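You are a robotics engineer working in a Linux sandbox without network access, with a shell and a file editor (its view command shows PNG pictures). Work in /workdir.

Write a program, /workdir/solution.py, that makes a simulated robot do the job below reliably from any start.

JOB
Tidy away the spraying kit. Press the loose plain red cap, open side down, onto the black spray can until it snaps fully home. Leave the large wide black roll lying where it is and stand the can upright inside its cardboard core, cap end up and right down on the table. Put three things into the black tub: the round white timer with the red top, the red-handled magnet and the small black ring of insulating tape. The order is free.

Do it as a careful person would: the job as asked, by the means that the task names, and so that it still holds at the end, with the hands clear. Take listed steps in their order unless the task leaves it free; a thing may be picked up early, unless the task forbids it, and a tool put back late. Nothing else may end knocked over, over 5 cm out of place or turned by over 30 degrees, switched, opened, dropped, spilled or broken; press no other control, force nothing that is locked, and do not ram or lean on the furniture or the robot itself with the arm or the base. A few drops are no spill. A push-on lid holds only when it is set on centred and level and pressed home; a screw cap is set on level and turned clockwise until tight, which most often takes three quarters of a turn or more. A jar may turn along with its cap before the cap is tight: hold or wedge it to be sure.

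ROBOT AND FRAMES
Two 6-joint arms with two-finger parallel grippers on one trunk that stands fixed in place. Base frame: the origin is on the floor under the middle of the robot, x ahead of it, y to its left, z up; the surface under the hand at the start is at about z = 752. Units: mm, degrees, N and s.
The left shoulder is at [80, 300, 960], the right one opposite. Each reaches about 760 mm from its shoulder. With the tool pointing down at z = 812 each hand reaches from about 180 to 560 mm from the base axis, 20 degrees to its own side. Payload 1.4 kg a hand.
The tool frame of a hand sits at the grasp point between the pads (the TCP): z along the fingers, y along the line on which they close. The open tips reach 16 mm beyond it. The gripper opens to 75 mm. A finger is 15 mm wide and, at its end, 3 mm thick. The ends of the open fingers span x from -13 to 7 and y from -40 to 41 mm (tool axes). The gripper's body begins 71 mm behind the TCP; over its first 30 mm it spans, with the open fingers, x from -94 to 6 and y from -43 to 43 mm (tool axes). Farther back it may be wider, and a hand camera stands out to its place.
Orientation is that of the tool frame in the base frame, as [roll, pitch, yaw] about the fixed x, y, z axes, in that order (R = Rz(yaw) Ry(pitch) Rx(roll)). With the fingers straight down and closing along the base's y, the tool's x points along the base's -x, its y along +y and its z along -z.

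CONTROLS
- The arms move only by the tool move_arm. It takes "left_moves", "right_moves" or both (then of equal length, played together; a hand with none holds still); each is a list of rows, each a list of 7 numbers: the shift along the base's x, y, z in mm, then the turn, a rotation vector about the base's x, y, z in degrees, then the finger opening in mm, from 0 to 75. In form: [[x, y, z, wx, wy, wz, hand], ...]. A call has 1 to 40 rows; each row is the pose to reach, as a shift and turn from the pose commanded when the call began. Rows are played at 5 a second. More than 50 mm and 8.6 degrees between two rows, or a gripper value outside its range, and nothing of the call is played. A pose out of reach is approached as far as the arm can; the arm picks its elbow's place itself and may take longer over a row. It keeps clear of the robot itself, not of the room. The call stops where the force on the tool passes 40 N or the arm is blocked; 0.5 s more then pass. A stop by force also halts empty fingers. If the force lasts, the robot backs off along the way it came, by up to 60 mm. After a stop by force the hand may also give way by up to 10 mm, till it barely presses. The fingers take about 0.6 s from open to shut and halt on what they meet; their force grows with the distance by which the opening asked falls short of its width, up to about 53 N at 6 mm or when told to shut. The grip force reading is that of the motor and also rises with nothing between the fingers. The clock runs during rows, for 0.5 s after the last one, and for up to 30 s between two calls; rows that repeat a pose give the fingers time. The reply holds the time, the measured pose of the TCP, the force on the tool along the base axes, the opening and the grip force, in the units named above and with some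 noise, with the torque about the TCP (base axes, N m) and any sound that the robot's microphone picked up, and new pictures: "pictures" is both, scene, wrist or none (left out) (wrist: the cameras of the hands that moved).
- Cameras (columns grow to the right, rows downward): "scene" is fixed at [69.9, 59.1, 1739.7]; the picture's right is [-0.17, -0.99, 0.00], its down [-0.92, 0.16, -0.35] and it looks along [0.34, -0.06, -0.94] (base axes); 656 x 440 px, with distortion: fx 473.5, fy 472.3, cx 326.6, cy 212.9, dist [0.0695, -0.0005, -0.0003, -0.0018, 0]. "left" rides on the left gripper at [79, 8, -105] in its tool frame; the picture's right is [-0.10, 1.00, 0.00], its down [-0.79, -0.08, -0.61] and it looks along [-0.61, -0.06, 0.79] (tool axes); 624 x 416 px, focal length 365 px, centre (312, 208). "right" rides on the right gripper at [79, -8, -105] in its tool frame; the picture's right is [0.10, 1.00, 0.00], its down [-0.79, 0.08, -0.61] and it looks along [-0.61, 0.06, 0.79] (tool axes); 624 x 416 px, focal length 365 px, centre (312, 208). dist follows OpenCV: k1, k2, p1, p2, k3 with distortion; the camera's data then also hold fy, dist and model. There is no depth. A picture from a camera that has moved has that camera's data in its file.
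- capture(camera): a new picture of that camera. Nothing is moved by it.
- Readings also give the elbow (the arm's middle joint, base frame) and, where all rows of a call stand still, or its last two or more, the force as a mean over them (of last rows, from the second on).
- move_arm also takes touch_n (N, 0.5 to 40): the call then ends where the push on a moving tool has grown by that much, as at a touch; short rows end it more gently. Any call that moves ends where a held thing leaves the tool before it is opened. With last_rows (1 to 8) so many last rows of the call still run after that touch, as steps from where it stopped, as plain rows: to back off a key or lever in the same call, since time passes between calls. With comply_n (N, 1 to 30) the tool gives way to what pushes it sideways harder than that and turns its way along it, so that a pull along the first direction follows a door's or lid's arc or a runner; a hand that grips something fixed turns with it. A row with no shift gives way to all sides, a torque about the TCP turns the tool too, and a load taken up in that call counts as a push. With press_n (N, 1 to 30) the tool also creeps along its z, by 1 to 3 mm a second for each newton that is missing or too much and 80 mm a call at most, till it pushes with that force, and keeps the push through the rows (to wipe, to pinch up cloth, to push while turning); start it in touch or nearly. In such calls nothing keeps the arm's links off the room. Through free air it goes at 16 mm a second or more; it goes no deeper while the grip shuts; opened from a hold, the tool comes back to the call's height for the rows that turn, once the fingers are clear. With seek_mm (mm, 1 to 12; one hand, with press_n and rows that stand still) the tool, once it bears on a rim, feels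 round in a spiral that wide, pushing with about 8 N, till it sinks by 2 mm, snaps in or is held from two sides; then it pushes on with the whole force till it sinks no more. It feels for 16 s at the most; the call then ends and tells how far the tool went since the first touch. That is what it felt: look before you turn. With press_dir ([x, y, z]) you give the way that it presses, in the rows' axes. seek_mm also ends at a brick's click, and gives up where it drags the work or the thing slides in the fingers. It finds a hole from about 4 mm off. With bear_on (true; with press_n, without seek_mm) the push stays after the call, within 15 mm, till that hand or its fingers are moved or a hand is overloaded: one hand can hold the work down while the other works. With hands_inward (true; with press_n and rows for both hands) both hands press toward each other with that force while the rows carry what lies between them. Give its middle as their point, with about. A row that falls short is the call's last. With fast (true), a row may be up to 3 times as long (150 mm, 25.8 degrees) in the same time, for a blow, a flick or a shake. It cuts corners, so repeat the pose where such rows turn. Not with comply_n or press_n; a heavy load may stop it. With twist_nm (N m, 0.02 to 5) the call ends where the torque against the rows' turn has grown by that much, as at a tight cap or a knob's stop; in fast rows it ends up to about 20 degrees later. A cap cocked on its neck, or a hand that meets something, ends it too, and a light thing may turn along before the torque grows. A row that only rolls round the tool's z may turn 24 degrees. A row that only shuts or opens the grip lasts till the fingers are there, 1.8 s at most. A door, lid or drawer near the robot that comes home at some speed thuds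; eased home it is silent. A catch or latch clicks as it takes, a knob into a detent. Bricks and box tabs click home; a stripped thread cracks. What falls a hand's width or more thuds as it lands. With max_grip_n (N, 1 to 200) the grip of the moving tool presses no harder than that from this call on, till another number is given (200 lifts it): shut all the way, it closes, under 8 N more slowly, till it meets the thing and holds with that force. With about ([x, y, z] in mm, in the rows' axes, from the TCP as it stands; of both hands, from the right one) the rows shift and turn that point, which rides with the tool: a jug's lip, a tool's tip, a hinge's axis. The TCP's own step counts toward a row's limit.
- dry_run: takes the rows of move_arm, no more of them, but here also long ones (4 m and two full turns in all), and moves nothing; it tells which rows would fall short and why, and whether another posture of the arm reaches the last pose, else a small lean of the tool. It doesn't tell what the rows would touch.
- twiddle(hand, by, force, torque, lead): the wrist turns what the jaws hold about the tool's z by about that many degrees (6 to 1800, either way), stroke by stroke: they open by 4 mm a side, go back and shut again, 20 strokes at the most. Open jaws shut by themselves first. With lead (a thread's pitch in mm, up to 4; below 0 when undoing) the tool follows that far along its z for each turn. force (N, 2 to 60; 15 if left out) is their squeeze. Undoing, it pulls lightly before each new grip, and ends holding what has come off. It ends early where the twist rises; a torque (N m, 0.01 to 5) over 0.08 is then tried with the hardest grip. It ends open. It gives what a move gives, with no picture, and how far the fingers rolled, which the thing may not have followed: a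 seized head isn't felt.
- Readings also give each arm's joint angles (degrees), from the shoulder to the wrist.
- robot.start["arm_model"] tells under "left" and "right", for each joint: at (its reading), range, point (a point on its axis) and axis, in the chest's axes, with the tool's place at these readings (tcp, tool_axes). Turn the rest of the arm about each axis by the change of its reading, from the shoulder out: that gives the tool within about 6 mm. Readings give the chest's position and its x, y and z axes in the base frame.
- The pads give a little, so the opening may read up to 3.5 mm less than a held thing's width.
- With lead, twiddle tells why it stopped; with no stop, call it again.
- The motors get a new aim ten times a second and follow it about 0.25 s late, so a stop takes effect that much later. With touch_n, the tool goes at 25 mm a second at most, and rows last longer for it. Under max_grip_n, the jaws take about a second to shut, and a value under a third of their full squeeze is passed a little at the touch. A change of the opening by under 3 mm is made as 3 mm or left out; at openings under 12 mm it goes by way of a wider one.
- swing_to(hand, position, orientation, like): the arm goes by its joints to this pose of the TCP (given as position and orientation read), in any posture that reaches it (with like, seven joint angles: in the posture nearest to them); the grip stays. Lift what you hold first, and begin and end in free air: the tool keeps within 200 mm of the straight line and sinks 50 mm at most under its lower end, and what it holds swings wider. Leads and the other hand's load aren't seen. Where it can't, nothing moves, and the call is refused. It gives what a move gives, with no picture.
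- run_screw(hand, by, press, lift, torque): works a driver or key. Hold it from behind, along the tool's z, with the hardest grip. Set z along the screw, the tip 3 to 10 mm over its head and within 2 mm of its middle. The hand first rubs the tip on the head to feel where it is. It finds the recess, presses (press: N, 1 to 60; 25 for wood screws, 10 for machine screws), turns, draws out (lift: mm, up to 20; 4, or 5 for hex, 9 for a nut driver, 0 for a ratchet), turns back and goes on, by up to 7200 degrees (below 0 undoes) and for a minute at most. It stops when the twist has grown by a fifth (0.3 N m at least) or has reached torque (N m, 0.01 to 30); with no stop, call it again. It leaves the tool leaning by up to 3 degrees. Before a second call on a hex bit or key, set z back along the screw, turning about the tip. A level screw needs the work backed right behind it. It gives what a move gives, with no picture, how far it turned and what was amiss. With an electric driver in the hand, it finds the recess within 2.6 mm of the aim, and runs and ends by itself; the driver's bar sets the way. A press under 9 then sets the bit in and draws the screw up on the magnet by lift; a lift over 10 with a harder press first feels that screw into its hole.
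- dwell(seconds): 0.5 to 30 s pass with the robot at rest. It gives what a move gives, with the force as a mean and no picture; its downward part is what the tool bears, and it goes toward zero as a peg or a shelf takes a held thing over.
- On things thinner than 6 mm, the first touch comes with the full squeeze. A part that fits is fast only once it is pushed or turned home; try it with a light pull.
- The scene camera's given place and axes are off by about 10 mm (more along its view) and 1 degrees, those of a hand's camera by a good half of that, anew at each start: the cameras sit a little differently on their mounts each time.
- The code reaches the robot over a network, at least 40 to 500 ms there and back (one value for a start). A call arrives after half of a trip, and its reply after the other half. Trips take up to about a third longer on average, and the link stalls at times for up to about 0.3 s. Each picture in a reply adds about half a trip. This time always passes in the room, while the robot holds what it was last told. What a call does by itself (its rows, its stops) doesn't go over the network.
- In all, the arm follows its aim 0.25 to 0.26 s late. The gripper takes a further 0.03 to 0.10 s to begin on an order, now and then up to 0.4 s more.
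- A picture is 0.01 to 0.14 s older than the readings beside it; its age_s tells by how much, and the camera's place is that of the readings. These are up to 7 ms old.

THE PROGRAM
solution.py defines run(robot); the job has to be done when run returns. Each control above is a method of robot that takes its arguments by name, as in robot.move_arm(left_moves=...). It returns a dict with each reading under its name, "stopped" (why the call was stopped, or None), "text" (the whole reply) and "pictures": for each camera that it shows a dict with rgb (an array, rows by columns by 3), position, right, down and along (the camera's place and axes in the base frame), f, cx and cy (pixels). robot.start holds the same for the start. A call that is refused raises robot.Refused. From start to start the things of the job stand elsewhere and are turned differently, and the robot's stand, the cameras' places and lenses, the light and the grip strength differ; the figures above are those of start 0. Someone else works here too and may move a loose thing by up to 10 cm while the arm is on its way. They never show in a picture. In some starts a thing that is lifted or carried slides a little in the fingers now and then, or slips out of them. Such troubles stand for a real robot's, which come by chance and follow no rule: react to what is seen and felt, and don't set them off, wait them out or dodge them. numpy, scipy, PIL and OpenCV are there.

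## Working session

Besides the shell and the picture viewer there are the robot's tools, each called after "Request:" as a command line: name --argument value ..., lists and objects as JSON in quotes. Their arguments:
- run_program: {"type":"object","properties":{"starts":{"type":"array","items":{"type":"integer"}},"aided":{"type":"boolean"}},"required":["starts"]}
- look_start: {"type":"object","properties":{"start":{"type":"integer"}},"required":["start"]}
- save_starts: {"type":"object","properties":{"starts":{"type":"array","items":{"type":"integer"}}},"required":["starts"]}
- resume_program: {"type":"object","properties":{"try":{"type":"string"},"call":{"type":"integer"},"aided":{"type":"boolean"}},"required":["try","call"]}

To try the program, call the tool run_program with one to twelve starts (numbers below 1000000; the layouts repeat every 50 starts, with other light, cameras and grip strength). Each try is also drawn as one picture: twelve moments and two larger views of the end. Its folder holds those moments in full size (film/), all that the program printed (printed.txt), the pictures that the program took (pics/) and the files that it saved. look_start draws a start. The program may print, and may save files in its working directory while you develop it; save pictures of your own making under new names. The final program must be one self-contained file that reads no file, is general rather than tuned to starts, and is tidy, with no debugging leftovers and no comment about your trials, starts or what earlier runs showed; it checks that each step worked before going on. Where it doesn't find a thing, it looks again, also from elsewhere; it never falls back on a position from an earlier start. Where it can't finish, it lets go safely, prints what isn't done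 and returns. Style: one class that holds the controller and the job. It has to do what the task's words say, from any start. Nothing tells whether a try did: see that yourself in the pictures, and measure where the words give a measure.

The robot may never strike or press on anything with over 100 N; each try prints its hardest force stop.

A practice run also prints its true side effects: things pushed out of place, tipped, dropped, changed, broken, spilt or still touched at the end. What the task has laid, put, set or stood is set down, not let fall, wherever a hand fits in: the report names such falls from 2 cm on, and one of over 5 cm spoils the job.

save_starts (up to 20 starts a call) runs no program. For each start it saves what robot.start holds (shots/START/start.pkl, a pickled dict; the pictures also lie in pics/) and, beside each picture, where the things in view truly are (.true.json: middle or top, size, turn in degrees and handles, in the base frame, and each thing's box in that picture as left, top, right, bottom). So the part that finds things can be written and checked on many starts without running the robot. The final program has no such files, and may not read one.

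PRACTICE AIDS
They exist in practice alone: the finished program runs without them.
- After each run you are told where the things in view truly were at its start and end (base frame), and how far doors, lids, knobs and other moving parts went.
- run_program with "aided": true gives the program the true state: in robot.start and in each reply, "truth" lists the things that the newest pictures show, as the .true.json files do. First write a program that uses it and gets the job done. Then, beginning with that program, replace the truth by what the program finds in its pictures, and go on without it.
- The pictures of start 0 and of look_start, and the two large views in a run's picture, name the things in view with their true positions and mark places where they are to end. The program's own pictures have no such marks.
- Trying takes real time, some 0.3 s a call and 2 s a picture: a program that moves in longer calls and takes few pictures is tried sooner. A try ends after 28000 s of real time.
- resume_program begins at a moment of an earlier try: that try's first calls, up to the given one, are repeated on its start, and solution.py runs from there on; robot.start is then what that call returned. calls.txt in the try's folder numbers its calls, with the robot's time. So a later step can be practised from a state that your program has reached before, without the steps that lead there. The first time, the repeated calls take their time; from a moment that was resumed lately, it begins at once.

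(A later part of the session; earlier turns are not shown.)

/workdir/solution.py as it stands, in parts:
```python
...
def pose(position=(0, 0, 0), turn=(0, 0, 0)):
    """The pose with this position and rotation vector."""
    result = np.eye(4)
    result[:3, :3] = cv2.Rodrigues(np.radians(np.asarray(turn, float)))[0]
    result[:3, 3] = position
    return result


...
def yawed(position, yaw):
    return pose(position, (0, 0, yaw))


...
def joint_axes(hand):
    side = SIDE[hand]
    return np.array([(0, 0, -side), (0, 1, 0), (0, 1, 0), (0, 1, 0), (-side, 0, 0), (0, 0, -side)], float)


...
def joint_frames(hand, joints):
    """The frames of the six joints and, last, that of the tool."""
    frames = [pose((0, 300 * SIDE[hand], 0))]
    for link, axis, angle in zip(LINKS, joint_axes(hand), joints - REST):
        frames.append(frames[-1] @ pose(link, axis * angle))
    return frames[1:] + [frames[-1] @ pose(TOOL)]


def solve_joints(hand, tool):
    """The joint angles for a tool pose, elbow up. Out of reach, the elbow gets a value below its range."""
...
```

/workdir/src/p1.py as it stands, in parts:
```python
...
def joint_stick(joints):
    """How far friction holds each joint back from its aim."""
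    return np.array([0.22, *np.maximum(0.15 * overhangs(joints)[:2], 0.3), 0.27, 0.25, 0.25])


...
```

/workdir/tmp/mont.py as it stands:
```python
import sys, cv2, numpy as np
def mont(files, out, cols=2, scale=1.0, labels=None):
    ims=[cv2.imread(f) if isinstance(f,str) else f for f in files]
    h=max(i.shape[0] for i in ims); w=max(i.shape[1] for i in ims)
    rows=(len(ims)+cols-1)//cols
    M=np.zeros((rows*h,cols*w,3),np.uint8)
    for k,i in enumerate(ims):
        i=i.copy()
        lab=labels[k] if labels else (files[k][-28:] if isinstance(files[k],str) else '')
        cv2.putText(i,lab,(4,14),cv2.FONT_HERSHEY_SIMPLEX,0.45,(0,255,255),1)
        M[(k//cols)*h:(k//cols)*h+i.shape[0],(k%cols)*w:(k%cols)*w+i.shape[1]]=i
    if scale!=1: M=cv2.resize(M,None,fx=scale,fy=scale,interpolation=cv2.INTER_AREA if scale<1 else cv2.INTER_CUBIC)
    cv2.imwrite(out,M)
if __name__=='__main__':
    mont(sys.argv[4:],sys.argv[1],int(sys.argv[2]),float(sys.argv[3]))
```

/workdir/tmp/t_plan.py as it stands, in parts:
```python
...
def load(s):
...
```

```bash
cd /workdir; for s in 3 1; do echo == $s; uniq -s6 runs/011_start$s/log.txt | cut -c1-200 | head -70; done
```

```text
== 3
  2.8   g l [ 235.  300. 1060.] miss [-1.1  0.7 -2.2  0.2  0.3 -0.4] F [0.7, -1.2, -3.0] o 75.0 
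  5.7   g r [ 235. -300. 1060.] miss [ 1.1  2.4 -0.4  0.1 -0.  -0. ] F [-0.4, 0.5, -4.2] o 75.0 
  5.7 LOOK 1 scene  
  5.7 search tub 643,-31:0.75 382,365:0.42 202,14:0.34 355,392:0.41
  5.7 search roll 465,-215:0.75 655,-325:0.23 810,-190:0.20 405,355:0.19
  5.7 search cap 425,95:0.84 720,155:0.65 320,-190:0.16 285,335:0.14
  5.7 search timer 425,95:0.90 710,150:0.89 475,-220:0.19 680,-410:0.17
  5.7 search timer 710,150:0.89 475,-220:0.19 680,-410:0.17 200,255:0.18
  5.7 search tape 415,195:0.85 420,-110:0.35 590,360:0.25 685,340:0.25
  5.7 search can 425,-90:0.62 805,80:0.29 705,-290:0.23 335,-195:0.24
  5.7 search magnet 345,-175:0.64 255,335:0.24 185,275:0.15 495,-195:0.11
  5.7 SURVEY {'tub': [653, -19, 750], 'roll': [467, -204, 750], 'cap': [426, 104, 750], 'timer': [714, 158, 750], 'tape': [414, 202, 750], 'can': [427, -88, 750], 'magnet': [345, -176, 750]} real 20 c
 16.5   g r [ 350.  -56. 1020.] miss [-2.5 -2.8 -1.7 -0.   0.4  0.1] F [-3.2, -2.9, -1.2] o 75.0 
 16.5 LOOK 2 right roll 0.1/0.00; cap 1.0/0.89; timer 1.0/0.89; tape 0.9/0.90; tub 0.7/0.73; can 0.8/0.59; roll 0.2/0.00  MOVED tub [-0.5  3.9  0. ] MOVED roll [-0.9  5.8 -0. ] MOVED cap [-0.4  5.9  0
 19.9   g r [ 393.   -1. 1020.] miss [ 1.6  0.9  1.1 -0.3 -0.1 -0.4] F [-6.8, -5.1, -5.1] o 75.0 
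 19.9 LOOK 3 right cap 0.7/0.90; timer 1.0/0.89; tape 0.9/0.90; tub 0.2/0.76 
 25.0   g r [ 357.  -94. 1020.] miss [-0.  -0.9  0.2  0.2 -0.1 -0. ] F [3.9, 2.9, 2.0] o 75.0 
 25.0 LOOK 4 right roll 0.9/0.85; cap 1.0/0.87; tape 0.6/0.89; tub 0.8/0.73; can 0.9/0.58  MOVED timer [ 0.1  2.1 -0. ]
 25.0 PLAN cap right tilt 20 at [ 3.  0. 33.] w 64 from [426. 112. 750.] hd 48 gap 29 -> can [  0.   0. 147.] hd 31 gap 13 score 12.1
 29.2   g r [428. 114. 843.] miss [ 0.3 -0.5  1.3 -0.1 -0.   0.4] F [-7.7, -8.1, -0.1] o 75.0 
 29.2 LOOK 5 right cap 0.8/0.87; tape 0.8/0.87; tub 0.2/0.64  MOVED timer [-1.1  1.7  0. ]
 29.2   fingers r 75 -> 75.0 grip 0.0
 30.7   g r [428. 114. 838.] miss [-1.   0.3 -0.6 -0.1  0.1 -0.2] F [-4.8, -5.9, 0.1] o 75.0 
 31.7   g r [428. 114. 822.] miss [ 0.  -0.3 -0.8  0.2  0.  -0.1] F [4.5, 4.6, -1.1] o 75.0 
 33.1   g r [428. 114. 805.] miss [-0.1  1.3  0.8 -0.2 -0.4  0.2] F [-7.9, -8.3, -0.8] o 75.0 
 34.1   g r [428. 114. 790.] miss [-0.1 -0.6  1.3 -0.   0.1 -0. ] F [0.0, 0.0, 1.7] o 75.0 
 35.1   g r [428. 114. 785.] miss [-1.  -1.8 -3.2  0.4  0.6 -0.2] F [0.8, -2.1, 1.5] o 75.0 
 35.1 LOOK 6 right cap 0.8/0.86; tape 0.2/0.00 
 36.5   g r [428. 114. 783.] miss [ 0.6  1.4 -0.6 -0.2 -0.4  0. ] F [-7.3, -7.6, -0.3] o 75.0 
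 39.2   fingers r 0 -> 61.2 grip 9.8
 40.6   g r [429. 116. 808.] miss [-0.4 -0.2 -1.   0.   0.2  0. ] F [0.0, 0.6, -1.3] o 61.2 
 43.8   g r [444.  -6. 993.] miss [ 2.5 -0.8 -2.3  0.2  0.3  0.1] F [-5.6, -3.1, -3.0] o 61.2 
 45.8   g r [ 460. -128.  995.] miss [-0.8  0.9  3.   0.  -0.4 -0. ] F [5.8, 3.4, 2.1] o 61.2 
 46.8   g r [ 460. -128.  980.] miss [-1.1 -0.2 -0.7 -0.   0.2  0.1] F [4.6, 2.6, 2.0] o 61.2 
 46.8 LOOK 7 right cap 0.6/0.85 d[ 0.9 -0.4  0.3  0.2  0.1  0. ]; tape 0.6/0.91; tub 0.1/0.00; can 0.7/0.56 
 48.4   g r [ 459. -128.  994.] miss [ 0.1 -0.   0.7 -0.  -0.3 -0. ] F [-3.2, -1.5, -1.7] o 61.2 
 49.8   g r [428. -76. 980.] miss [-0.6 -1.  -0.6 -0.2  0.5 -0.1] F [3.7, 1.0, 1.0] o 61.2 
 49.8 LOOK 8 right cap 0.6/0.86 d[-0.1  0.  -0.   0.2 -0.1 -0. ]; tape 1.0/0.92; tub 0.4/0.72; can 0.3/0.62 
 51.4   g r [428. -76. 976.] miss [-0.7  1.8  1.3  0.  -0.3  0.1] F [2.4, 1.6, 0.5] o 61.2 
 52.9   g r [428. -76. 961.] miss [ 0.5 -1.2  0.4  0.1 -0.1 -0.3] F [3.0, 1.9, 1.0] o 64.9 
 53.9   g r [428. -76. 946.] miss [ 1.4  0.9  3.2  0.  -0.4  0.3] F [-3.2, -2.6, -0.8] o 65.3 
 54.9   g r [428. -76. 933.] miss [ 0.4  1.2 -1.8  0.   0.  -0.3] F [1.5, 2.5, 2.2] o 65.3 
 56.3   fingers r 0 -> 64.8 grip 19.7
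 58.5   g r [430. -74. 929.] miss [0. 0. 0. 0. 0. 0.] F [1.6, 0.6, 11.4] o 64.8 
 60.7   g r [449. -61. 929.] miss [0. 0. 0. 0. 0. 0.] F [0.3, -0.3, 13.1] o 64.4 
 63.0   g r [484. -38. 920.] miss [0. 0. 0. 0. 0. 0.] F [1.7, 1.0, 12.6] o 64.3 
 64.2   fingers r 75 -> 75.0 grip 0.1
 65.2   g r [459. -54. 887.] miss [-16.6 -10.6  -5.2   0.1   4.4   0. ] F [-0.4, -0.8, 3.4] o 75.0 
 66.3   g r [459. -54. 901.] miss [-14.3  -9.5 -14.9   0.4   4.    0. ] F [-1.4, -0.9, -0.7] o 75.0 
 68.3   g r [459. -54. 983.] miss [ 2.1 -0.6 -5.6  0.   0.4  0. ] F [-4.3, -2.2, -2.3] o 75.0 
 68.3   fingers r 75 -> 75.0 grip 0.1
 68.3 LOOK 9 right cap 1.0/0.07; tape 0.7/0.91; tub 0.6/0.52; can 0.2/0.00 MISSED cap
 68.3 TROUBLE the right hand finds no free way
 69.9   g r [461. -55. 985.] miss [ 0.1  0.1  2.7 -0.   0.1 -0.1] F [-5.5, -4.0, -4.0] o 75.0 
 70.9   g r [461. -55. 999.] miss [-0.2 -0.7  0.5  0.   0.1  0. ] F [-4.3, -3.2, -2.9] o 75.0 
 72.8   g r [ 461.  -55. 1067.] miss [ 0.7  0.3 -1.   0.   0.1  0. ] F [6.2, 4.3, 4.6] o 75.0 
 72.8   fingers r 75 -> 75.0 grip 0.0
 72.8 TROUBLE the right hand finds no free way
 72.8   fingers r 75 -> 75.0 grip 0.0
 72.8 TROUBLE the right hand finds no free way
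 72.8   fingers r 75 -> 75.0 grip 0.0
 72.8 TROUBLE the right hand finds no free way
 72.8   fingers r 75 -> 75.0 grip 0.0
 72.8 TROUBLE the right hand finds no free way
 72.8   fingers r 75 -> 75.0 grip 0.0
 72.8 TROUBLE the right hand finds no free way
 72.8   fingers r 75 -> 75.0 grip 0.0
 72.8 TROUBLE the right hand finds no free way
 72.8   fingers r 75 -> 75.0 grip 0.0
 72.8 TROUBLE the right hand finds no free way
== 1
  3.0   g l [ 235.  300. 1060.] miss [ 0.3 -1.4 -0.6  0.2 -0.1  0.3] F [0.2, 1.2, -1.9] o 75.0 
  6.1   g r [ 235. -300. 1060.] miss [-0.1  2.2 -1.5  0.   0.1 -0. ] F [-0.3, 0.1, -3.0] o 75.0 
  6.1 LOOK 1 scene  
  6.1 search tub 796,86:0.69 436,347:0.37 238,-67:0.32 859,-220:0.29
  6.1 search roll 700,-95:0.86 670,330:0.26 230,-70:0.21 465,340:0.21
  6.1 search cap 485,75:0.87 660,95:0.61 290,210:0.41 245,300:0.36
  6.1 search timer 655,90:0.88 480,70:0.80 295,190:0.36 215,365:0.34
  6.1 search timer 655,90:0.88 295,190:0.36 215,365:0.33 240,390:0.27
  6.1 search tape 435,175:0.85 545,-85:0.41 855,-340:0.33 705,-100:0.31
  6.1 search can 540,-105:0.74 430,120:0.23 875,-310:0.26 535,-150:0.28
  6.1 search magnet 455,-400:0.77 305,175:0.34 190,210:0.32 310,305:0.31
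  6.1 SURVEY {'tub': [797, 74, 750], 'roll': [693, -109, 750], 'cap': [478, 67, 750], 'timer': [650, 79, 750], 'tape': [428, 168, 750], 'can': [539, -109, 750], 'magnet': [452, -401, 750]} real 23 cpu
 16.7   g r [ 423.  -74. 1020.] miss [-0.1 -2.2  0.7  0.1  0.1  0.2] F [-4.8, -3.5, -3.6] o 75.0 
 16.7 LOOK 2 right roll 0.6/0.86; cap 1.0/0.88; timer 1.0/0.90; tape 1.0/0.92; tub 0.6/0.79; can 0.8/0.57  MOVED tub [ 1.3  3.9 -0.1] MOVED roll [ 0.8  2.  -0. ] MOVED cap [ 0.7  2.1 -0. ] MOVED timer
 21.1   g r [ 433.  -34. 1020.] miss [ 0.4  0.6  0.1 -0.2  0.  -0.3] F [-5.3, -4.2, -3.3] o 75.0 
 21.1 LOOK 3 right cap 0.8/0.90; timer 1.0/0.91; tape 1.0/0.92; tub 0.6/0.85 
 26.8   g r [ 469. -105. 1020.] miss [-0.5 -0.2 -0.1 -0.1 -0.1 -0.3] F [-4.7, -2.9, -2.7] o 75.0 
 26.8 LOOK 4 right roll 0.6/0.85; timer 1.0/0.89; tub 0.8/0.84; can 0.8/0.52  MOVED tub [ 2.6  6.4 -0. ] MOVED roll [3.6 6.3 0. ] MOVED cap [ 2.1  5.3 -0. ] MOVED timer [2.6 5.8 0. ] MOVED tape [ 1.4 
 26.8 PLAN cap right tilt 30 at [ 1.2  0.  33. ] w 64 from [480.  74. 750.] hd 42 gap 40 -> can [  0.   0. 147.] hd 22 gap 13 score 9.1
 31.4   g r [480.  75. 843.] miss [ 2.2  1.7  0.8  0.1 -0.3  0.4] F [3.8, 4.1, 1.0] o 75.0 
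 31.4 LOOK 5 right cap 0.7/0.89; timer 0.4/0.92; tape 1.0/0.91; tub 0.2/0.81  MOVED tub [ 1.4  1.7 -0.1]
 31.4   fingers r 75 -> 75.0 grip 0.1
 33.5   g r [481.  75. 826.] miss [-1.5 -0.8 -0.1  0.1  0.1  0.2] F [0.5, -0.5, 1.6] o 75.0 
 34.8   g r [481.  75. 810.] miss [-1.4 -0.7 -0.5 -0.1  0.3 -0.3] F [2.0, 3.1, 1.0] o 75.0 
 36.1   g r [481.  75. 793.] miss [-1.  -0.  -0.3  0.1  0.  -0. ] F [3.5, 1.9, 1.2] o 75.0 
 37.4   g r [481.  75. 785.] miss [ 0.3 -1.8 -0.1  0.1  0.2  0.2] F [-4.5, -5.1, 2.0] o 75.0 
 37.4 LOOK 6 right cap 0.9/0.85; tape 0.9/0.89; tub 0.2/0.00 
 39.4   g r [481.  75. 783.] miss [ 1.2  3.8  1.  -0.2 -0.8 -0.3] F [-5.9, -4.9, 1.6] o 75.0 
 40.6   g r [481.  76. 783.] miss [ 0.8 -0.9  0.3  0.1  0.2  0.3] F [4.5, 4.0, 0.9] o 75.0 
 43.6   fingers r 0 -> 62.3 grip 8.5
 45.2   g r [482.  75. 808.] miss [-0.9 -1.5 -2.5  0.1  0.5 -0.1] F [-0.1, 0.2, -2.6] o 62.3 
 48.7   g r [444. -84. 958.] miss [ 0.4 -0.7 -0.   0.1 -0.3 -0.2] F [0.8, 1.1, -1.2] o 62.3 
 51.0   g r [ 529. -173. 1010.] miss [-0.9  2.   0.8 -0.   0.2 -0. ] F [-10.9, -1.3, -6.0] o 62.3 
 51.0 LOOK 7 right cap 0.7/0.83 d[ 1.3  0.1 -0.5 -0.1 -0.3  0. ]; roll 0.5/0.72; timer 1.0/0.91; tub 0.4/0.81; can 0.8/0.60 
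 53.9   g r [ 543. -103.  981.] miss [-0.9 -2.  -0.1 -0.1  0.   0.1] F [-6.9, -2.5, -1.0] o 62.3 
 53.9 LOOK 8 right cap 0.7/0.83 d[ 0.1  0.  -0.   0.1 -0.1  0. ]; roll 0.4/0.79; timer 1.0/0.91; tub 0.2/0.88; can 0.5/0.44 
 56.3   g r [ 543. -102.  977.] miss [ 2.5  1.4  0.5  0.3 -0.2  0.1] F [-9.2, -4.3, -3.9] o 62.3 
 58.3   g r [ 543. -102.  975.] miss [-2.2  1.1 -1.6 -0.2  0.4 -0.1] F [11.0, 4.0, 2.9] o 65.1 
 59.6   g r [ 543. -102.  970.] miss [-0.7 -1.7  2.8  0.1  0.3  0.1] F [-3.7, -0.7, -2.0] o 65.3 
 60.8   g r [ 543. -102.  957.] miss [ 1.   0.  -0.9 -0.1  0.1 -0. ] F [7.0, 1.9, 2.4] o 65.3 
 62.0   g r [ 543. -102.  940.] miss [-0.1  0.1 -1.7 -0.  -0.2  0.1] F [-2.0, 0.3, 0.1] o 65.3 
 63.3   g r [ 543. -102.  934.] miss [ 0.7  0.2  2.5  0.1 -0.3  0.1] F [-4.3, -2.1, 0.4] o 65.3 
 64.5   g r [ 543. -102.  934.] miss [ 0.3 -0.2 -1.6  0.1 -0.  -0.2] F [-1.3, -0.8, 1.1] o 65.3 
 66.2   fingers r 0 -> 65.1 grip 19.6
 68.6   g r [553. -99. 931.] miss [0. 0. 0. 0. 0. 0.] F [3.5, 1.3, 8.5] o 65.1 
 71.1   g r [578. -88. 930.] miss [0. 0. 0. 0. 0. 0.] F [3.0, 1.7, 9.8] o 64.9 
 73.5   g r [606. -76. 921.] miss [0. 0. 0. 0. 0. 0.] F [1.9, 1.4, 11.7] o 64.4 
 75.0   fingers r 75 -> 75.0 grip 0.0
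 76.2   g r [ 546. -100.  840.] miss [-2.1 -2.1  4.1  0.1  0.4  0.1] F [6.6, 3.2, -1.5] o 75.0 
 77.4   g r [ 546. -100.  854.] miss [ 0.3  1.4  0.4 -0.2 -0.2 -0.1] F [-4.9, -1.3, -1.8] o 75.0 
 80.1   g r [ 546. -100.  983.] miss [ 1.  -1.3 -1.1  0.2 -0.  -0. ] F [-4.9, -1.5, -2.5] o 75.0 
 80.1   fingers r 75 -> 75.0 grip 0.1
 80.1 LOOK 9 right roll 0.6/0.85; cap 1.0/0.03; timer 1.0/0.82; tub 0.3/0.62; can 0.6/0.13 MISSED cap can
 80.1 TROUBLE the right hand finds no free way
 82.2   g r [ 547. -101.  990.] miss [-0.2  0.2 -1.1 -0.   0.2 -0.1] F [-12.5, -4.5, -6.2] o 75.0 
 83.5   g r [ 547. -101. 1004.] miss [-0.2 -0.6  1.1  0.1  0.  -0.1] F [-10.2, -2.2, -4.2] o 75.0 
 84.7   g r [ 547. -101. 1012.] miss [ 0.2  0.3 -1.3  0.  -0.2  0.1] F [-6.5, -2.5, -3.3] o 75.0 
 84.7   fingers r 75 -> 75.0 grip 0.0
 84.7 TROUBLE the right hand finds no free way
 84.7   fingers r 75 -> 75.0 grip 0.0
 84.7 TROUBLE the right hand finds no free way
 84.7   fingers r 75 -> 75.0 grip 0.0
 84.7 TROUBLE the right hand finds no free way
 84.7   fingers r 75 -> 75.0 grip 0.0
 84.7 TROUBLE the right hand finds no free way
 84.7   fingers r 75 -> 75.0 grip 0.0
 84.7 TROUBLE the right hand finds no free way
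 84.7   fingers r 75 -> 75.0 grip 0.0
 84.7 TROUBLE the right hand finds no free way
 84.7   fingers r 75 -> 75.0 grip 0.0
```

View /workdir/runs/011_start1/film.png

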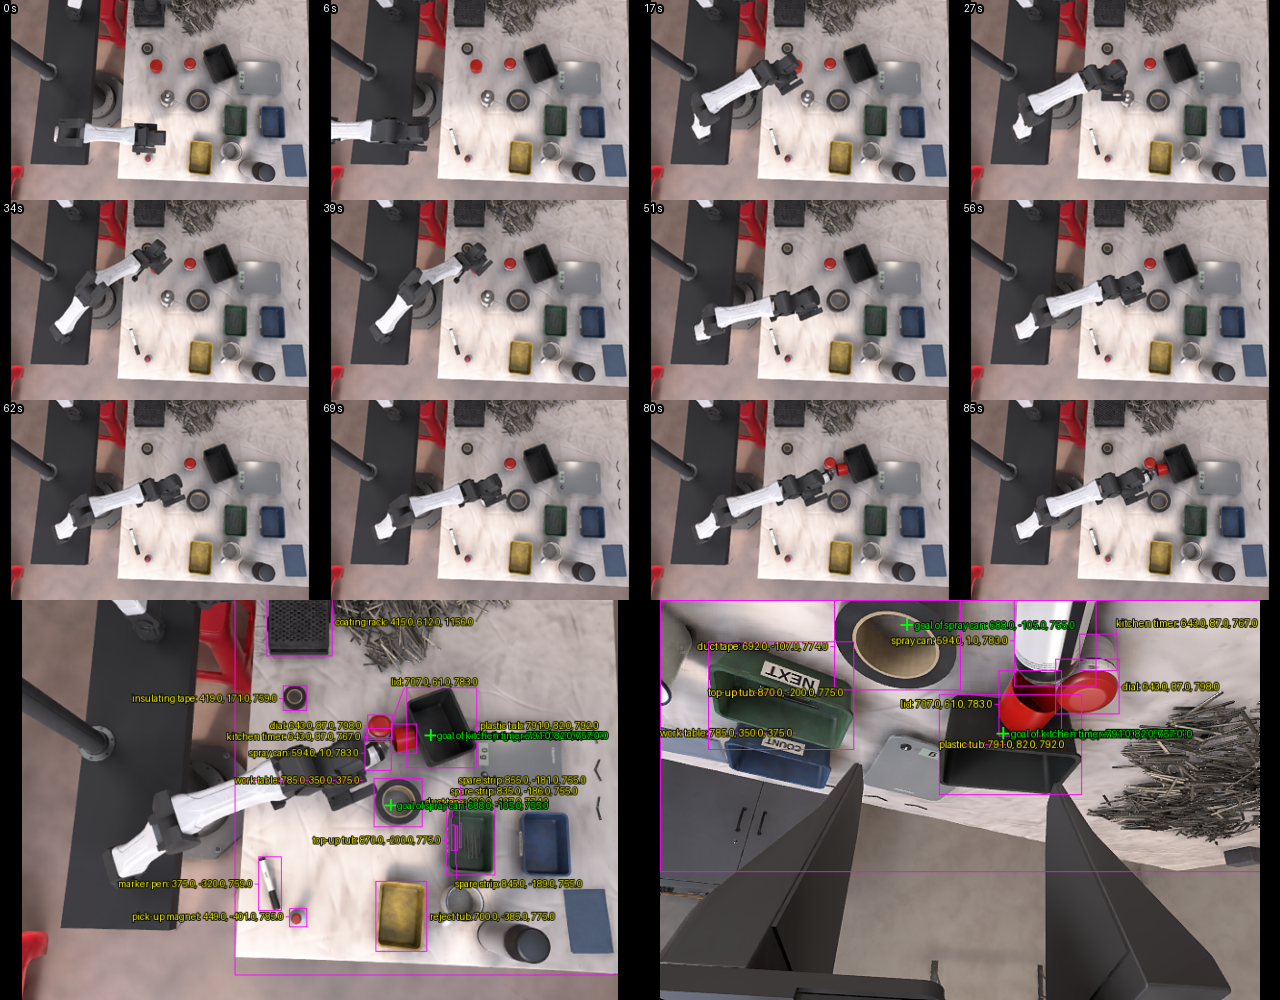

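```bash
cd /workdir; python - <<'E'
import pickle,glob,numpy as np
from solution import *
def calls(d):
    out=[]
    with open(d+'/calls.pkl','rb') as f:
        while True:
            try: out.append(pickle.load(f))
            except EOFError: return out
for d in ['runs/010_start0','runs/011_start0','runs/011_start11','runs/011_start3','runs/011_start1']:
    C=calls(d); print(d)
    idx=[i for i,c in enumerate(C) if 'press_n' in c[2]]
    for i in range(idx[0]-1,idx[-1]+2) if idx else ():
        n,name,kw,r,_=C[i]; h='left' if 'left_moves' in kw else 'right'
        print(' ',n,kw.get('press_n'),r[h+'_position'],r[h+'_orientation'],r[h+'_wrist_force'],r[h+'_moment'],r[h+'_joint angles'],'snap' in r['text'])
    if d.endswith('start3'): print(C[idx[-1]][3]['text'])
E
```

```text
runs/010_start0
runs/011_start0
  29 None [293.1, -87.4, 933.2] [-180.0, 14.6, -141.2] [0.4, 0.3, 0.8] [0.03, -0.03, -0.04] [42.4, 6.4, 0.0, 107.7, 51.3, 90.9, 3.4] False
  30 12 [293.3, -86.6, 931.1] [179.9, 15.5, -141.1] [0.3, 0.0, 12.9] [-0.14, 0.15, -0.08] [42.4, 5.8, 0.0, 109.0, 49.7, 90.9, 3.4] False
  31 18 [293.8, -85.9, 929.6] [179.8, 16.3, -140.9] [-0.7, -0.4, 18.4] [0.03, 0.25, -0.01] [42.4, 5.3, 0.0, 110.0, 48.4, 90.8, 3.2] True
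  32 None [292.1, -88.3, 902.8] [-180.0, 13.9, -140.8] [1.4, 0.9, 1.6] [-0.07, 0.06, -0.06] [42.4, 8.3, 0.0, 112.6, 45.2, 90.7, 3.1] False
runs/011_start11
  33 None [317.5, 88.2, 930.5] [-179.8, 15.1, 139.7] [-2.8, -1.0, 0.5] [0.04, -0.02, 0.03] [39.4, 9.9, 0.0, 104.4, 50.6, 89.6, -0.9] False
  34 12 [319.7, 86.3, 927.5] [-179.5, 16.2, 139.8] [1.3, -2.2, 11.9] [0.01, 0.04, 0.04] [39.2, 9.7, 0.0, 105.5, 48.7, 89.2, -0.9] True
  35 None [316.4, 88.8, 913.9] [-179.5, 15.2, 139.8] [-0.6, 0.4, 1.2] [0.04, 0.1, 0.03] [39.3, 10.3, 0.0, 107.8, 46.7, 89.3, -0.9] False
runs/011_start3
  32 None [425.0, -68.1, 929.2] [-179.6, 19.1, -147.5] [2.9, 0.9, 3.2] [-0.06, 0.07, 0.03] [32.6, 28.0, 0.0, 80.9, 52.0, 90.5, 0.1] False
  33 12 [426.4, -67.5, 927.4] [-179.5, 20.8, -147.6] [1.6, 0.6, 11.4] [0.0, 0.16, 0.01] [32.6, 26.8, 0.0, 83.3, 49.1, 90.5, 0.2] False
  34 18 [445.3, -54.0, 926.9] [-179.9, 27.0, -147.6] [0.3, -0.3, 13.1] [-0.05, 0.11, -0.01] [32.6, 26.5, 0.0, 85.3, 41.3, 90.2, 0.2] False
  35 24 [481.2, -30.8, 918.7] [-179.9, 37.2, -147.6] [1.7, 1.0, 12.6] [-0.08, 0.13, -0.03] [32.7, 28.0, 0.0, 88.7, 26.1, 90.2, 0.2] False
  36 None [455.2, -47.2, 877.0] [-179.9, 28.0, -147.6] [1.2, 0.8, 7.0] [0.05, -0.09, 0.01] [32.7, 30.8, 0.0, 90.7, 30.5, 90.2, 0.2] True
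clock: 63.0
left_position: [235.6, 300.8, 1055.6]
left_orientation: [-179.8, 11.1, -179.5]
left_wrist_force: [0.8, -0.7, -0.6]
left_mean force: [0.29, -0.5, -1.68]
left_moment: [0.03, -0.03, 0.03]
left_opening: 75.0
left_grasp_force: 0.1
left_joint angles: [-0.5, -18.4, 0.0, 101.4, 85.9, 89.7, -0.1]
left_elbow: [-2.9, 299.2, 1209.8]
right_position: [481.2, -30.8, 918.7]
right_orientation: [-179.9, 37.2, -147.6]
right_wrist_force: [1.7, 1.0, 12.6]
right_mean force: [0.63, 0.35, 14.04]
right_moment: [-0.08, 0.13, -0.03]
right_opening: 64.3
right_grasp_force: 17.2
right_joint angles: [32.7, 28.0, 0.0, 88.7, 26.1, 90.2, 0.2]
right_elbow: [181.1, -221.9, 1192.9]
right joints allow a turn about the tool's z of: [120.0, -120.0]
chest position: [0.0, -0.1, 959.9]
chest axes: [[1.0, 0.0, 0.0001], [0.0, 1.0, -0.0001], [-0.0001, 0.0001, 1.0]]
runs/011_start1
  33 None [536.1, -109.3, 927.7] [-179.8, 27.5, -157.0] [-3.8, -1.8, -1.2] [-0.04, 0.01, -0.05] [21.8, 39.7, 0.0, 64.5, 48.3, 89.7, -1.0] False
  34 12 [545.9, -105.4, 927.1] [-179.7, 31.2, -157.0] [3.5, 1.3, 8.5] [-0.06, 0.14, 0.01] [21.8, 38.5, 0.0, 67.8, 42.5, 89.6, -1.0] False
  35 18 [571.0, -94.8, 925.4] [-179.8, 38.7, -157.0] [3.0, 1.7, 9.8] [-0.12, 0.15, -0.06] [21.8, 38.3, 0.0, 71.5, 31.4, 89.5, -0.9] False
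  36 24 [599.9, -82.5, 916.0] [-179.6, 46.9, -156.8] [1.9, 1.4, 11.7] [-0.01, 0.04, 0.01] [21.8, 39.9, 0.0, 75.3, 17.9, 89.4, -0.9] False
  37 None [538.6, -106.4, 828.0] [179.9, 27.8, -157.1] [-0.1, -0.3, -0.2] [0.1, -0.1, -0.03] [21.9, 44.8, 0.0, 78.9, 28.5, 89.4, -0.9] False
```

```bash
cd /workdir; grep -n -A42 "PLAN can" runs/011_start0/log.txt | cut -c1-210 | head -50; echo; grep -n -B8 -A12 "no longer" runs/011_start11/log.txt | cut -c1-210
```

```text
173:264.1 PLAN can right tilt 30 at [  1.2   0.  154.8] w 65 from [292. -93. 750.] hd 42 gap 68 -> roll [0. 0. 0.] hd 10 gap 90 score 14.4
174-268.2   g r [292. -92. 990.] miss [-2.1 -1.  -1.4 -0.2  0.5  0.1] F [2.5, 0.2, 1.9] o 74.4 
175-268.2 LOOK 32 right roll 0.4/0.86; tub 0.7/0.76; can 0.4/0.88  MOVED can [-2.9  2.4  0.1]
176-268.2   fingers r 75 -> 74.4 grip 0.1
177-270.0   g r [290. -90. 986.] miss [ 0.2  0.2  2.   0.  -0.1 -0.2] F [0.5, -1.4, 1.3] o 74.4 
178-271.0   g r [290. -90. 972.] miss [ 0.2  0.1  0.1  0.  -0.2 -0.2] F [0.5, 0.4, 2.7] o 74.4 
179-272.0   g r [290. -90. 956.] miss [-0.9 -0.4 -0.8  0.   0.1  0.1] F [0.6, 0.1, 2.3] o 74.4 
180-273.0   g r [290. -90. 939.] miss [0.1 0.2 0.3 0.1 0.1 0. ] F [0.4, 0.0, 1.9] o 74.4 
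181-274.1   g r [290. -90. 923.] miss [-0.2  0.2 -0.2  0.  -0.2 -0. ] F [0.1, -0.6, 1.6] o 74.4 
182-275.1   g r [290. -90. 907.] miss [ 0.7 -0.7 -0.3  0.   0.1  0.1] F [1.2, 1.8, 2.0] o 74.4 
183-275.1 LOOK 33 right roll 0.4/0.86; tub 0.5/0.67; can 0.6/0.71 
184-277.7   fingers r 0 -> 65.1 grip 26.1
185-279.1   g r [290. -91. 930.] miss [-6.9 -6.4 -9.7 -0.   3.   0.1] F [-0.6, -0.3, -6.8] o 65.1 
186-280.4   g r [283. -97. 936.] miss [ 0.1 -0.4  0.1  0.1 -0.1 -0.1] F [-0.4, 0.4, -6.8] o 65.1 
187-282.8   g r [ 424. -172.  980.] miss [-2.1  3.5 -4.2  0.4  0.7 -0.5] F [-8.3, -2.5, -6.9] o 65.1 
188-282.8 LOOK 34 right can 0.5/0.81 d[-11.6  -1.1  -6.1  -0.6   5.9   0.7]; roll 0.5/0.82; tub 0.6/0.78  MOVED can [-11.4  -3.1  -5.9]
189-284.5   g r [ 422. -168.  991.] miss [ 1.3  0.5 -0.2  0.1 -0.1  0.1] F [-3.7, -1.5, -7.1] o 65.1 
190-286.5   g r [ 559. -211.  987.] miss [-4.2  0.2 -7.4 -0.4  1.2  0.7] F [-11.0, -2.0, -8.2] o 65.1 
191-286.5 LOOK 35 right can 0.5/0.81 d[ 0.  -0.7  0.1 -0.3 -0.1  0.1]; tub 0.3/0.88 
192-288.0   g r [ 559. -211.  986.] miss [ 0.3  0.4 -1.7 -0.   0.3 -0. ] F [-5.4, -1.0, -5.7] o 65.1 
193-289.0   g r [ 559. -211.  969.] miss [-1.7 -0.1 -3.   0.   0.5 -0.2] F [5.6, 1.5, -1.9] o 65.1 
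194-290.1   g r [ 559. -211.  963.] miss [ 0.7 -0.2  2.   0.  -0.1 -0.1] F [-0.3, 0.6, -5.2] o 65.1 
195-291.1   g r [ 559. -211.  949.] miss [-0.4 -0.2  2.4 -0.  -0.4  0. ] F [5.8, 0.7, 0.7] o 65.1 
196-292.1   g r [ 559. -211.  935.] miss [ 9.9  1.8 17.   0.  -3.4  0. ] F [6.5, 1.0, 4.3] o 65.1 
197-292.1 TROUBLE the can met something on its way down
198-293.1   g r [ 569. -209.  960.] miss [-5.5 -0.8 -8.2  0.1  1.6  0.1] F [-3.2, -0.5, -4.3] o 65.1 
199-294.4   g r [ 569. -209.  974.] miss [-1.9 -0.5 -2.2  0.1  0.9  0.1] F [-4.4, -0.2, -6.6] o 65.1 
200-296.2   g r [ 569. -209. 1042.] miss [ 1.  -0.  -7.9 -0.2  1.  -0.2] F [-10.6, -2.0, -10.4] o 65.1 
201-300.0   g r [ 235. -300. 1060.] miss [ 8.1  0.3 21.8  0.3 -4.  -0.2] F [-0.1, 0.4, -4.6] o 65.1 
202-300.0 LOOK 36 scene roll 1.0/0.87; tub 1.0/0.87 
203-300.0 SURVEY {'tub': [554, -19, 750], 'roll': [564, -208, 750], 'can': [193, -302, 928]} real 696 cpu 59 s, call 179
204:300.0 PLAN can right tilt 30 at [  1.2   0.  154.8] w 65 -> roll [0. 0. 0.] hd 10 gap 90 score 14.4
205-300.0 TROUBLE the right hand finds no free way
206-300.0 LOOK 37 scene roll 1.0/0.87; tub 1.0/0.87 
207-300.0 SURVEY {'tub': [554, -19, 750], 'roll': [564, -208, 750], 'can': [193, -302, 928]} real 700 cpu 60 s, call 180
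208:300.0 PLAN can right tilt 30 at [  1.2   0.  154.8] w 65 -> roll [0. 0. 0.] hd 10 gap 90 score 14.4
209-300.0 TROUBLE the right hand finds no free way
210-300.0 LOOK 38 scene roll 1.0/0.87; tub 1.0/0.87 
211-300.0 SURVEY {'tub': [554, -19, 750], 'roll': [564, -208, 750], 'can': [193, -302, 928]} real 705 cpu 61 s, call 181
212:300.0 PLAN can right tilt 30 at [  1.2   0.  154.8] w 65 -> None [410. 135. 750.] hd 51 gap 102 score 12.9
213-300.0 TROUBLE the right hand finds no free way
214-300.0 LOOK 39 scene roll 1.0/0.87; tub 1.0/0.87 
215-300.0 SURVEY {'tub': [554, -19, 750], 'roll': [564, -208, 750], 'can': [193, -302, 928]} real 710 cpu 61 s, call 182
216:300.0 PLAN can right tilt 30 at [  1.2   0.  154.8] w 65 -> roll [0. 0. 0.] hd 10 gap 90 score 14.4
217-300.0 TROUBLE the right hand finds no free way
218-300.0 LOOK 40 scene roll 1.0/0.87; tub 1.0/0.87 
219-300.0 SURVEY {'tub': [554, -19, 750], 'roll': [564, -208, 750], 'can': [193, -302, 928]} real 715 cpu 62 s, call 183
220:300.0 PLAN can right tilt 30 at [  1.2   0.  154.8] w 65 -> roll [0. 0. 0.] hd 10 gap 90 score 14.4
221-300.0 TROUBLE the right hand finds no free way
222-300.0 LOOK 41 scene roll 1.0/0.87; tub 1.0/0.87 

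77- 99.8 LOOK 13 left timer 0.9/0.82; tub 0.6/0.59  MOVED tub [-4.4  1.   0.3] MOVED timer [ 1.4 -2.6  0.1] MOVED tape [ 2.  -1.4 -0. ]
78-104.6   g l [ 235.  300. 1060.] miss [-0.9  1.4  0.4 -0.   0.   0.1] F [-0.3, 0.0, -3.6] o 74.9 
79-104.6 LOOK 14 scene roll 1.0/0.86; timer 1.0/0.85; tape 1.0/0.86; tub 1.0/0.75; magnet 1.0/0.77; can 1.0/0.81  MOVED tub [ 2.8 -1.2 -0.1]
80-104.6 SURVEY {'tub': [580, 116, 750], 'roll': [456, -84, 750], 'timer': [583, 243, 750], 'tape': [477, 314, 750], 'can': [312, 79, 750], 'magnet': [408, -202, 750]} real 228 cpu 18 s, call 65
81-104.6 PLAN magnet left tilt 35 at [-0.3  0.  52. ] w 24 from [ 408. -202.  750.] hd -55 gap 34 -> tub [40. -8.  3.] hd -19 gap 12 score 9.3
82-118.3   g l [371.   1. 962.] miss [ 0.9 -2.2  1.6 -0.2 -0.  -0.1] F [-3.4, 2.9, -0.6] o 74.9 
83-121.0   g l [ 408. -201.  863.] miss [-0.4  1.1  0.2  0.1 -0.  -0.3] F [-2.6, 3.9, 0.8] o 74.9 
84-121.0 LOOK 15 left roll 0.1/0.00; magnet 0.7/0.03 MISSED magnet
85:121.0 TROUBLE the magnet is no longer where it was
86-122.3   g l [ 407. -200.  871.] miss [ 0.1 -1.1 -1.2 -0.  -0.1  0. ] F [-4.7, 6.0, -1.0] o 74.9 
87-123.3   g l [ 407. -200.  885.] miss [-0.8  0.8 -3.2 -0.   0.2  0.1] F [-3.3, 4.2, 0.8] o 74.9 
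88-124.3   g l [ 407. -200.  893.] miss [-0.6 -0.1  2.9  0.   0.   0.2] F [-6.0, 9.8, 0.1] o 74.9 
89-124.3   fingers l 75 -> 74.9 grip 0.1
90-127.2   g l [371.   1. 978.] miss [ 1.   0.2  1.3  0.1 -0.1  0. ] F [4.0, -3.6, 0.9] o 74.9 
91-131.0   g l [ 235.  300. 1060.] miss [-1.  -0.3  0.3 -0.  -0.   0.2] F [0.3, -0.5, 0.5] o 74.9 
92-131.0 LOOK 16 scene roll 1.0/0.86; timer 1.0/0.85; tape 1.0/0.86; tub 1.0/0.74; magnet 1.0/0.01; can 1.0/0.81; magnet 1.0/0.01 MISSED magnet
93-131.0 search magnet 375,-155:0.76 205,370:0.32 240,310:0.29 170,310:0.31
94-131.0 SURVEY {'tub': [582, 116, 750], 'roll': [455, -84, 750], 'timer': [582, 243, 750], 'tape': [477, 314, 750], 'can': [312, 79, 750], 'magnet': [376, -153, 750]} real 277 cpu 28 s, call 74
95-131.0 PLAN magnet left tilt 20 at [ 3.  0. 52.] w 24 from [ 376. -153.  750.] hd -55 gap 18 -> tub [40. -8.  3.] hd -19 gap 12 score 10.0
96-131.0 TROUBLE the left hand finds no free way
97-131.0   fingers l 75 -> 74.9 grip 0.1
```

```bash
cd /workdir; cat > tmp/stiff.py <<'E'
import pickle,glob,sys,numpy as np
sys.path.insert(0,'/workdir')
from solution import *
np.set_printoptions(precision=2,suppress=True,linewidth=200)
def calls(d):
    out=[]
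    with open(d+'/calls.pkl','rb') as f:
        while True:
            try: out.append(pickle.load(f))
            except EOFError: return out
def rpose(r,h):
    roll,pitch,yaw=r[h+'_orientation']; return yawed(r[h+'_position'],yaw)@pose(turn=(0,pitch,0))@pose(turn=(roll,0,0))
def torques(h,q,F,M):
    fr=joint_frames(h,q); p=fr[-1][:3,3]
    return np.array([(f[:3,:3]@a)@(np.array(M)+np.cross((p-f[:3,3])/1000,F)) for f,a in zip(fr,joint_axes(h))])
def data(d):
    last={}; X=[];Y=[];Q=[]
    for n,name,kw,r,_ in calls(d):
        if name!='move_arm': continue
        h='left' if 'left_moves' in kw else 'right'
        P=rpose(r,h); q=solve_joints(h,P); t=torques(h,q,r[h+'_wrist_force'],r[h+'_moment'])
        row=np.array(kw[h+'_moves'][-1][:6])
        if h in last and not r['stopped'] and 'press_n' not in kw and 0<np.linalg.norm(row[:3])<45 and last[h][2]:
            X.append((h,last[h][0],last[h][1],row,q,t))
        last[h]=q,t,'press_n' not in kw and not r['stopped']
    return X
def resid(X,C):
    R=[];T=[]
    for h,q0,t0,row,q,t in X:
        c0=joint_frames(h,q0-C*t0)[-1]; c1=pose(turn=row[3:])@c0; c1[:3,3]=c0[:3,3]+row[:3]
        R.append(solve_joints(h,c1)-(q-C*t)); T.append(t-t0)
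    return np.array(R),np.array(T)
if __name__=='__main__':
  for d in sys.argv[1:]:
    X=data(d); C=np.zeros(6)
    for _ in range(4):
        R,T=resid(X,C); C=C-(R*T).sum(0)/(T*T).sum(0)
    R,T=resid(X,C); print(d,len(X),'deg/Nm',C,'K',57.3/C,'res',R.std(0),'sdT',T.std(0))
E
python tmp/stiff.py runs/011_start0 runs/011_start11 runs/011_start1 runs/011_start3 runs/010_start0 runs/009_start0
```

```text
runs/011_start0 88 deg/Nm [ 0.05  0.02  0.12 -0.06  0.17  0.77] K [ 1155.01  3308.47   472.71 -1028.97   344.47    74.75] res [0.12 0.78 0.6  0.54 0.22 0.2 ] sdT [0.46 1.54 2.47 1.95 0.16 0.1 ]
runs/011_start11 109 deg/Nm [ 0.03 -0.    0.18 -0.11  0.4   1.27] K [  2089.87 -12441.42    320.86   -539.61    141.77     44.97] res [0.18 0.79 0.59 0.48 0.28 0.2 ] sdT [0.38 1.04 1.8  1.43 0.14 0.07]
runs/011_start1 20 deg/Nm [ 0.02  0.01 -0.01  0.03  0.35 -0.15] K [ 3390.29  5616.72 -4549.1   1696.97   162.22  -377.27] res [0.13 0.65 0.68 0.5  0.18 0.19] sdT [0.56 1.36 2.58 2.12 0.18 0.11]
runs/011_start3 17 deg/Nm [ 0.09 -0.04  0.21 -0.03 -0.09  2.02] K [  634.34 -1620.6    274.98 -2069.89  -627.74    28.35] res [0.1  0.81 0.63 1.13 0.2  0.16] sdT [0.56 1.39 2.08 1.84 0.19 0.07]
runs/010_start0 36 deg/Nm [ 0.01  0.    0.15 -0.07  0.63  0.28] K [ 4885.62 14501.93   382.17  -861.42    90.29   203.2 ] res [0.14 0.65 0.58 0.47 0.25 0.24] sdT [0.43 1.79 2.75 2.27 0.14 0.19]Traceback (most recent call last):
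  File "/workdir/tmp/stiff.py", line 35, in <module>
    X=data(d); C=np.zeros(6)
  File "/workdir/tmp/stiff.py", line 18, in data
    for n,name,kw,r,_ in calls(d):
                         ~~~~~^^^
  File "/workdir/tmp/stiff.py", line 7, in calls
    with open(d+'/calls.pkl','rb') as f:
         ~~~~^^^^^^^^^^^^^^^^^^^^^
FileNotFoundError: [Errno 2] No such file or directory: 'runs/009_start0/calls.pkl'
```

```bash
cd /workdir; cat > tmp/stiff2.py <<'E'
import sys; sys.path.insert(0,'/workdir/tmp')
from stiff import *
from scipy.optimize import least_squares
def gather(d):
    out=[]; last={}
    for n,name,kw,r,_ in calls(d):
        if name!='move_arm': continue
        h='left' if 'left_moves' in kw else 'right'
        q=solve_joints(h,rpose(r,h)); rows=np.array(kw[h+'_moves'])
        held=rows[-1,6]==0 and abs(r[h+'_opening']-65)<0.6 and r[h+'_grasp_force']>23
        out.append(Record(n=n,h=h,q=q,rows=rows,held=held,F=r[h+'_wrist_force'],stopped=r['stopped'],z=r[h+'_position'][2]))
    return out
def sim(S,C,show=False):
    res=[]; lead=np.zeros(6)
    for a,b in zip(S,S[1:]):
        def sag(q,w): return C*torques(a.h,q,[0,0,-w],[0,0,0])
        c0=joint_frames(a.h,a.q+joint_stick(a.q)*lead-sag(a.q,a.w))[-1]; q=a.q.copy()
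        for row in b.rows:
            c=pose(turn=row[3:6])@c0; c[:3,3]=c0[:3,3]+row[:3]; aim=solve_joints(a.h,c); x=aim
            for _ in range(3): x=aim+sag(x,b.w)
            st=joint_stick(q); q=np.clip(q,x-st,x+st); lead=(x-q)/st
        if a.use and b.use:
            res.append(b.q-q)
            if show: print(b.n,b.w,b.q-q,b.F)
    return np.array(res)
runs=[]
for d in ('runs/011_start0','runs/011_start11'):
    S=gather(d); i=[k for k,s in enumerate(S) if s.held]; S=S[i[0]-2:i[-1]+1]
    for k,s in enumerate(S): s.w=4.0*(k>2); s.use=s.w==0 or s.F[2]<-2.5
    print(d,[(s.n,round(s.z),s.F[2]) for s in S]); runs.append(S)
for S in runs:
    f=lambda c:sim(S,np.r_[0,c,0]).ravel()
    o=least_squares(f,[.7,.7,4,4],loss='soft_l1',f_scale=0.2); print('deg/Nm',o.x,'K',57.3/o.x); sim(S,np.r_[0,o.x,0],True)
E
python tmp/stiff2.py
```

```text
runs/011_start0 [(159, 924, 1.6), (160, 907, 2.0), (162, 906, 0.9), (163, 921, -6.8), (164, 937, -6.8), (165, 975, -6.9), (167, 990, -7.1), (168, 979, -8.2), (170, 985, -5.7), (171, 966, -1.9), (172, 965, -5.2), (173, 951, 0.7), (174, 952, 4.3), (175, 952, -4.3), (176, 972, -6.6), (177, 1034, -10.4), (178, 1081, -4.6)]
runs/011_start11 [(201, 913, 2.0), (202, 911, 0.9), (204, 910, 3.8), (205, 924, -6.3), (206, 937, -6.5), (207, 984, -2.9), (209, 994, -7.4), (210, 980, -4.1), (212, 982, -1.7), (213, 967, -1.5), (214, 952, -3.7), (215, 937, -0.4), (216, 934, -2.8), (217, 918, -0.7), (218, 908, -2.2)]
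deg/Nm [0.82 0.35 6.4  3.9 ] K [ 69.72 162.1    8.95  14.71]
160 0.0 [-0.19  0.58  0.39 -0.26 -0.07 -0.07] [1.2, 1.8, 2.0]
162 0.0 [ 0.06  0.06  0.25 -0.31  0.08 -0.04] [0.4, -0.3, 0.9]
163 4.0 [-0.12  0.02  0.1  -0.32 -0.14 -0.08] [-0.6, -0.3, -6.8]
164 4.0 [ 0.06 -0.21  0.16 -0.12  0.03 -0.1 ] [-0.4, 0.4, -6.8]
165 4.0 [ 0.14  0.07 -0.07  0.23 -0.04  0.  ] [-8.3, -2.5, -6.9]
167 4.0 [ 0.03  0.14 -0.08 -0.14  0.07  0.08] [-3.7, -1.5, -7.1]
168 4.0 [-0.06 -0.42  0.4   0.15 -0.    0.24] [-11.0, -2.0, -8.2]
170 4.0 [ 0.04  0.3  -0.33  0.29  0.17  0.06] [-5.4, -1.0, -5.7]
176 4.0 [-0.05  0.01 -0.12  0.76 -0.01 -0.  ] [-4.4, -0.2, -6.6]
177 4.0 [-0.09  0.13  1.11 -0.37 -0.31 -0.18] [-10.6, -2.0, -10.4]
178 4.0 [-0.1  -0.1  -0.08 -0.13  0.15 -0.24] [-0.1, 0.4, -4.6]
deg/Nm [0.75 0.87 4.13 3.72] K [76.1  66.12 13.86 15.42]
202 0.0 [ 0.09  0.22  0.25 -0.56 -0.01 -0.01] [0.1, 0.6, 0.9]
204 0.0 [ 0.09  0.16  0.04 -0.11  0.15 -0.1 ] [1.6, 2.0, 3.8]
205 4.0 [-0.25 -0.17  0.18 -0.06 -0.36 -0.18] [-1.8, -2.5, -6.3]
206 4.0 [ 0.04 -0.03  0.04 -0.02 -0.01  0.  ] [-1.9, -3.2, -6.5]
207 4.0 [-0.01  0.62  0.04  0.17 -0.02  0.28] [2.7, 3.2, -2.9]
209 4.0 [ 0.02 -0.73  0.99 -0.76 -0.06  0.03] [-7.4, -3.7, -7.4]
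210 4.0 [-0.02  0.38 -0.19  0.47 -0.08  0.1 ] [2.0, 1.3, -4.1]
```

```bash
cd /workdir; python tmp/mont.py tmp/m.png 2 1 runs/011_start0/v33_right.jpg runs/011_start0/v34_right.jpg $(ls runs/011_start11/v*right.jpg | tail -4 | head -2); grep -A32 "PLAN can" runs/011_start11/log.txt | cut -c1-190; ls runs/011_start0/film
```

```text
402.9 PLAN can right tilt 25 at [  2.7   0.  154.6] w 65 from [310.  79. 750.] hd 57 gap 97 -> roll [0. 0. 0.] hd 29 gap 90 score 14.7
407.3   g r [312.  81. 990.] miss [-1.6  0.3  0.9 -0.3  0.2  0. ] F [0.2, 0.8, 0.7] o 74.9 
407.3 LOOK 46 right tub 0.5/0.81; can 0.4/0.89 
407.3   fingers r 75 -> 74.9 grip 0.0
408.8   g r [311.  81. 974.] miss [-1.1 -1.8 -3.2 -0.2  0.6 -0.3] F [3.7, 4.8, 1.5] o 74.9 
409.8   g r [311.  81. 954.] miss [ 0.2  0.3  2.3  0.3 -0.5 -0. ] F [3.6, 4.3, 2.1] o 74.9 
410.8   g r [311.  81. 941.] miss [-0.5  0.3 -1.5 -0.2  0.1  0.1] F [0.8, 1.5, 2.7] o 74.9 
411.8   g r [311.  81. 923.] miss [-0.2 -0.5 -0.8  0.1  0.1 -0. ] F [3.1, 3.1, 2.4] o 74.9 
412.8   g r [311.  81. 906.] miss [ 0.7 -0.2  2.8  0.  -0.2  0.2] F [1.0, 1.0, 2.0] o 74.9 
413.8   g r [311.  81. 906.] miss [ 0.7  1.   0.4 -0.  -0.3  0.1] F [0.1, 0.6, 0.9] o 74.9 
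413.8 LOOK 47 right tub 0.4/0.79; can 0.5/0.78 
416.6   fingers r 0 -> 65.2 grip 32.3
418.1   g r [311.  82. 931.] miss [ -3.8  -7.5 -10.7  -0.2   2.5   0.1] F [-1.8, -2.5, -6.3] o 65.2 
419.3   g r [307.  74. 935.] miss [-0.3  0.4 -1.2 -0.   0.2 -0.1] F [-1.9, -3.2, -6.5] o 65.2 
421.7   g r [313. -92. 981.] miss [-1.3  1.   0.8  0.8  0.5 -0.2] F [2.7, 3.2, -2.9] o 65.2 
421.7 LOOK 48 right can 0.5/0.61 d[ 1.8 -0.4 -0.  -0.2 -0.6  0.1]; roll 0.4/0.81 
424.4   g r [456. -84. 996.] miss [-0.3  1.7 -3.9 -0.5 -0.1  0.4] F [-7.4, -3.7, -7.4] o 65.2 
425.4   g r [456. -84. 981.] miss [-1.4 -0.8 -2.4 -0.1  0.7  0.1] F [2.0, 1.3, -4.1] o 65.2 
425.4 LOOK 49 right can 0.5/0.50 d[-0.7  0.2 -0.3  0.   0.3 -0. ]; tub 0.1/0.00 
426.7   g r [455. -84. 981.] miss [ 1.  -0.9 -0.2  0.1 -0.1 -0.1] F [5.6, 3.4, -1.7] o 65.2 
427.7   g r [456. -84. 965.] miss [-1.1  0.3  0.5 -0.   0.2 -0.1] F [6.6, 3.0, -1.5] o 65.2 
428.7   g r [456. -84. 949.] miss [-0.7 -0.6  1.1  0.   0.  -0. ] F [0.6, 0.2, -3.7] o 65.2 
429.7   g r [456. -84. 934.] miss [ 0.6  0.6  1.2 -0.1 -0.6  0.2] F [1.9, 1.4, -0.4] o 65.2 
430.6   g r [456. -84. 933.] miss [-0.4 -0.2  0.3  0.1  0.  -0.2] F [-1.4, -1.0, -2.8] o 65.2 
431.6   g r [456. -84. 917.] miss [-1.1 -0.  -0.8 -0.2  0.2 -0. ] F [5.4, 3.1, -0.7] o 65.2 
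432.6   g r [456. -84. 906.] miss [-0.1 -0.4  1.2 -0.1 -0.1  0.2] F [-1.3, -0.3, -2.2] o 65.2 
433.8   fingers r 75 -> 74.9 grip 0.1
434.8   g r [459. -83. 915.] miss [ 6.9  3.3 14.7  0.2 -2.7  0. ] F [6.3, 3.4, 0.6] o 74.9 
435.8   g r [459. -83. 929.] miss [-0.7  0.9 -0.4  0.1 -0.2 -0.1] F [-4.3, -3.1, -1.7] o 74.9 
437.4   g r [459. -83. 983.] miss [ 0.7 -0.9 -0.7 -0.   0.1  0.2] F [-9.7, -4.5, -4.2] o 74.9 
437.4   fingers r 75 -> 74.9 grip 0.0
437.4 LOOK 50 right tub 0.6/0.84; can 0.4/0.84 
439.0   g r [459. -84. 998.] miss [ 0.4 -0.  -0.2  0.  -0.   0.1] F [-6.3, -3.9, -3.0] o 74.9 
00_0s.png
01_52s.png
02_116s.png
03_197s.png
04_279s.png
05_306s.png
06_315s.png
07_319s.png
08_323s.png
09_328s.png
10_332s.png
11_336s.png
```

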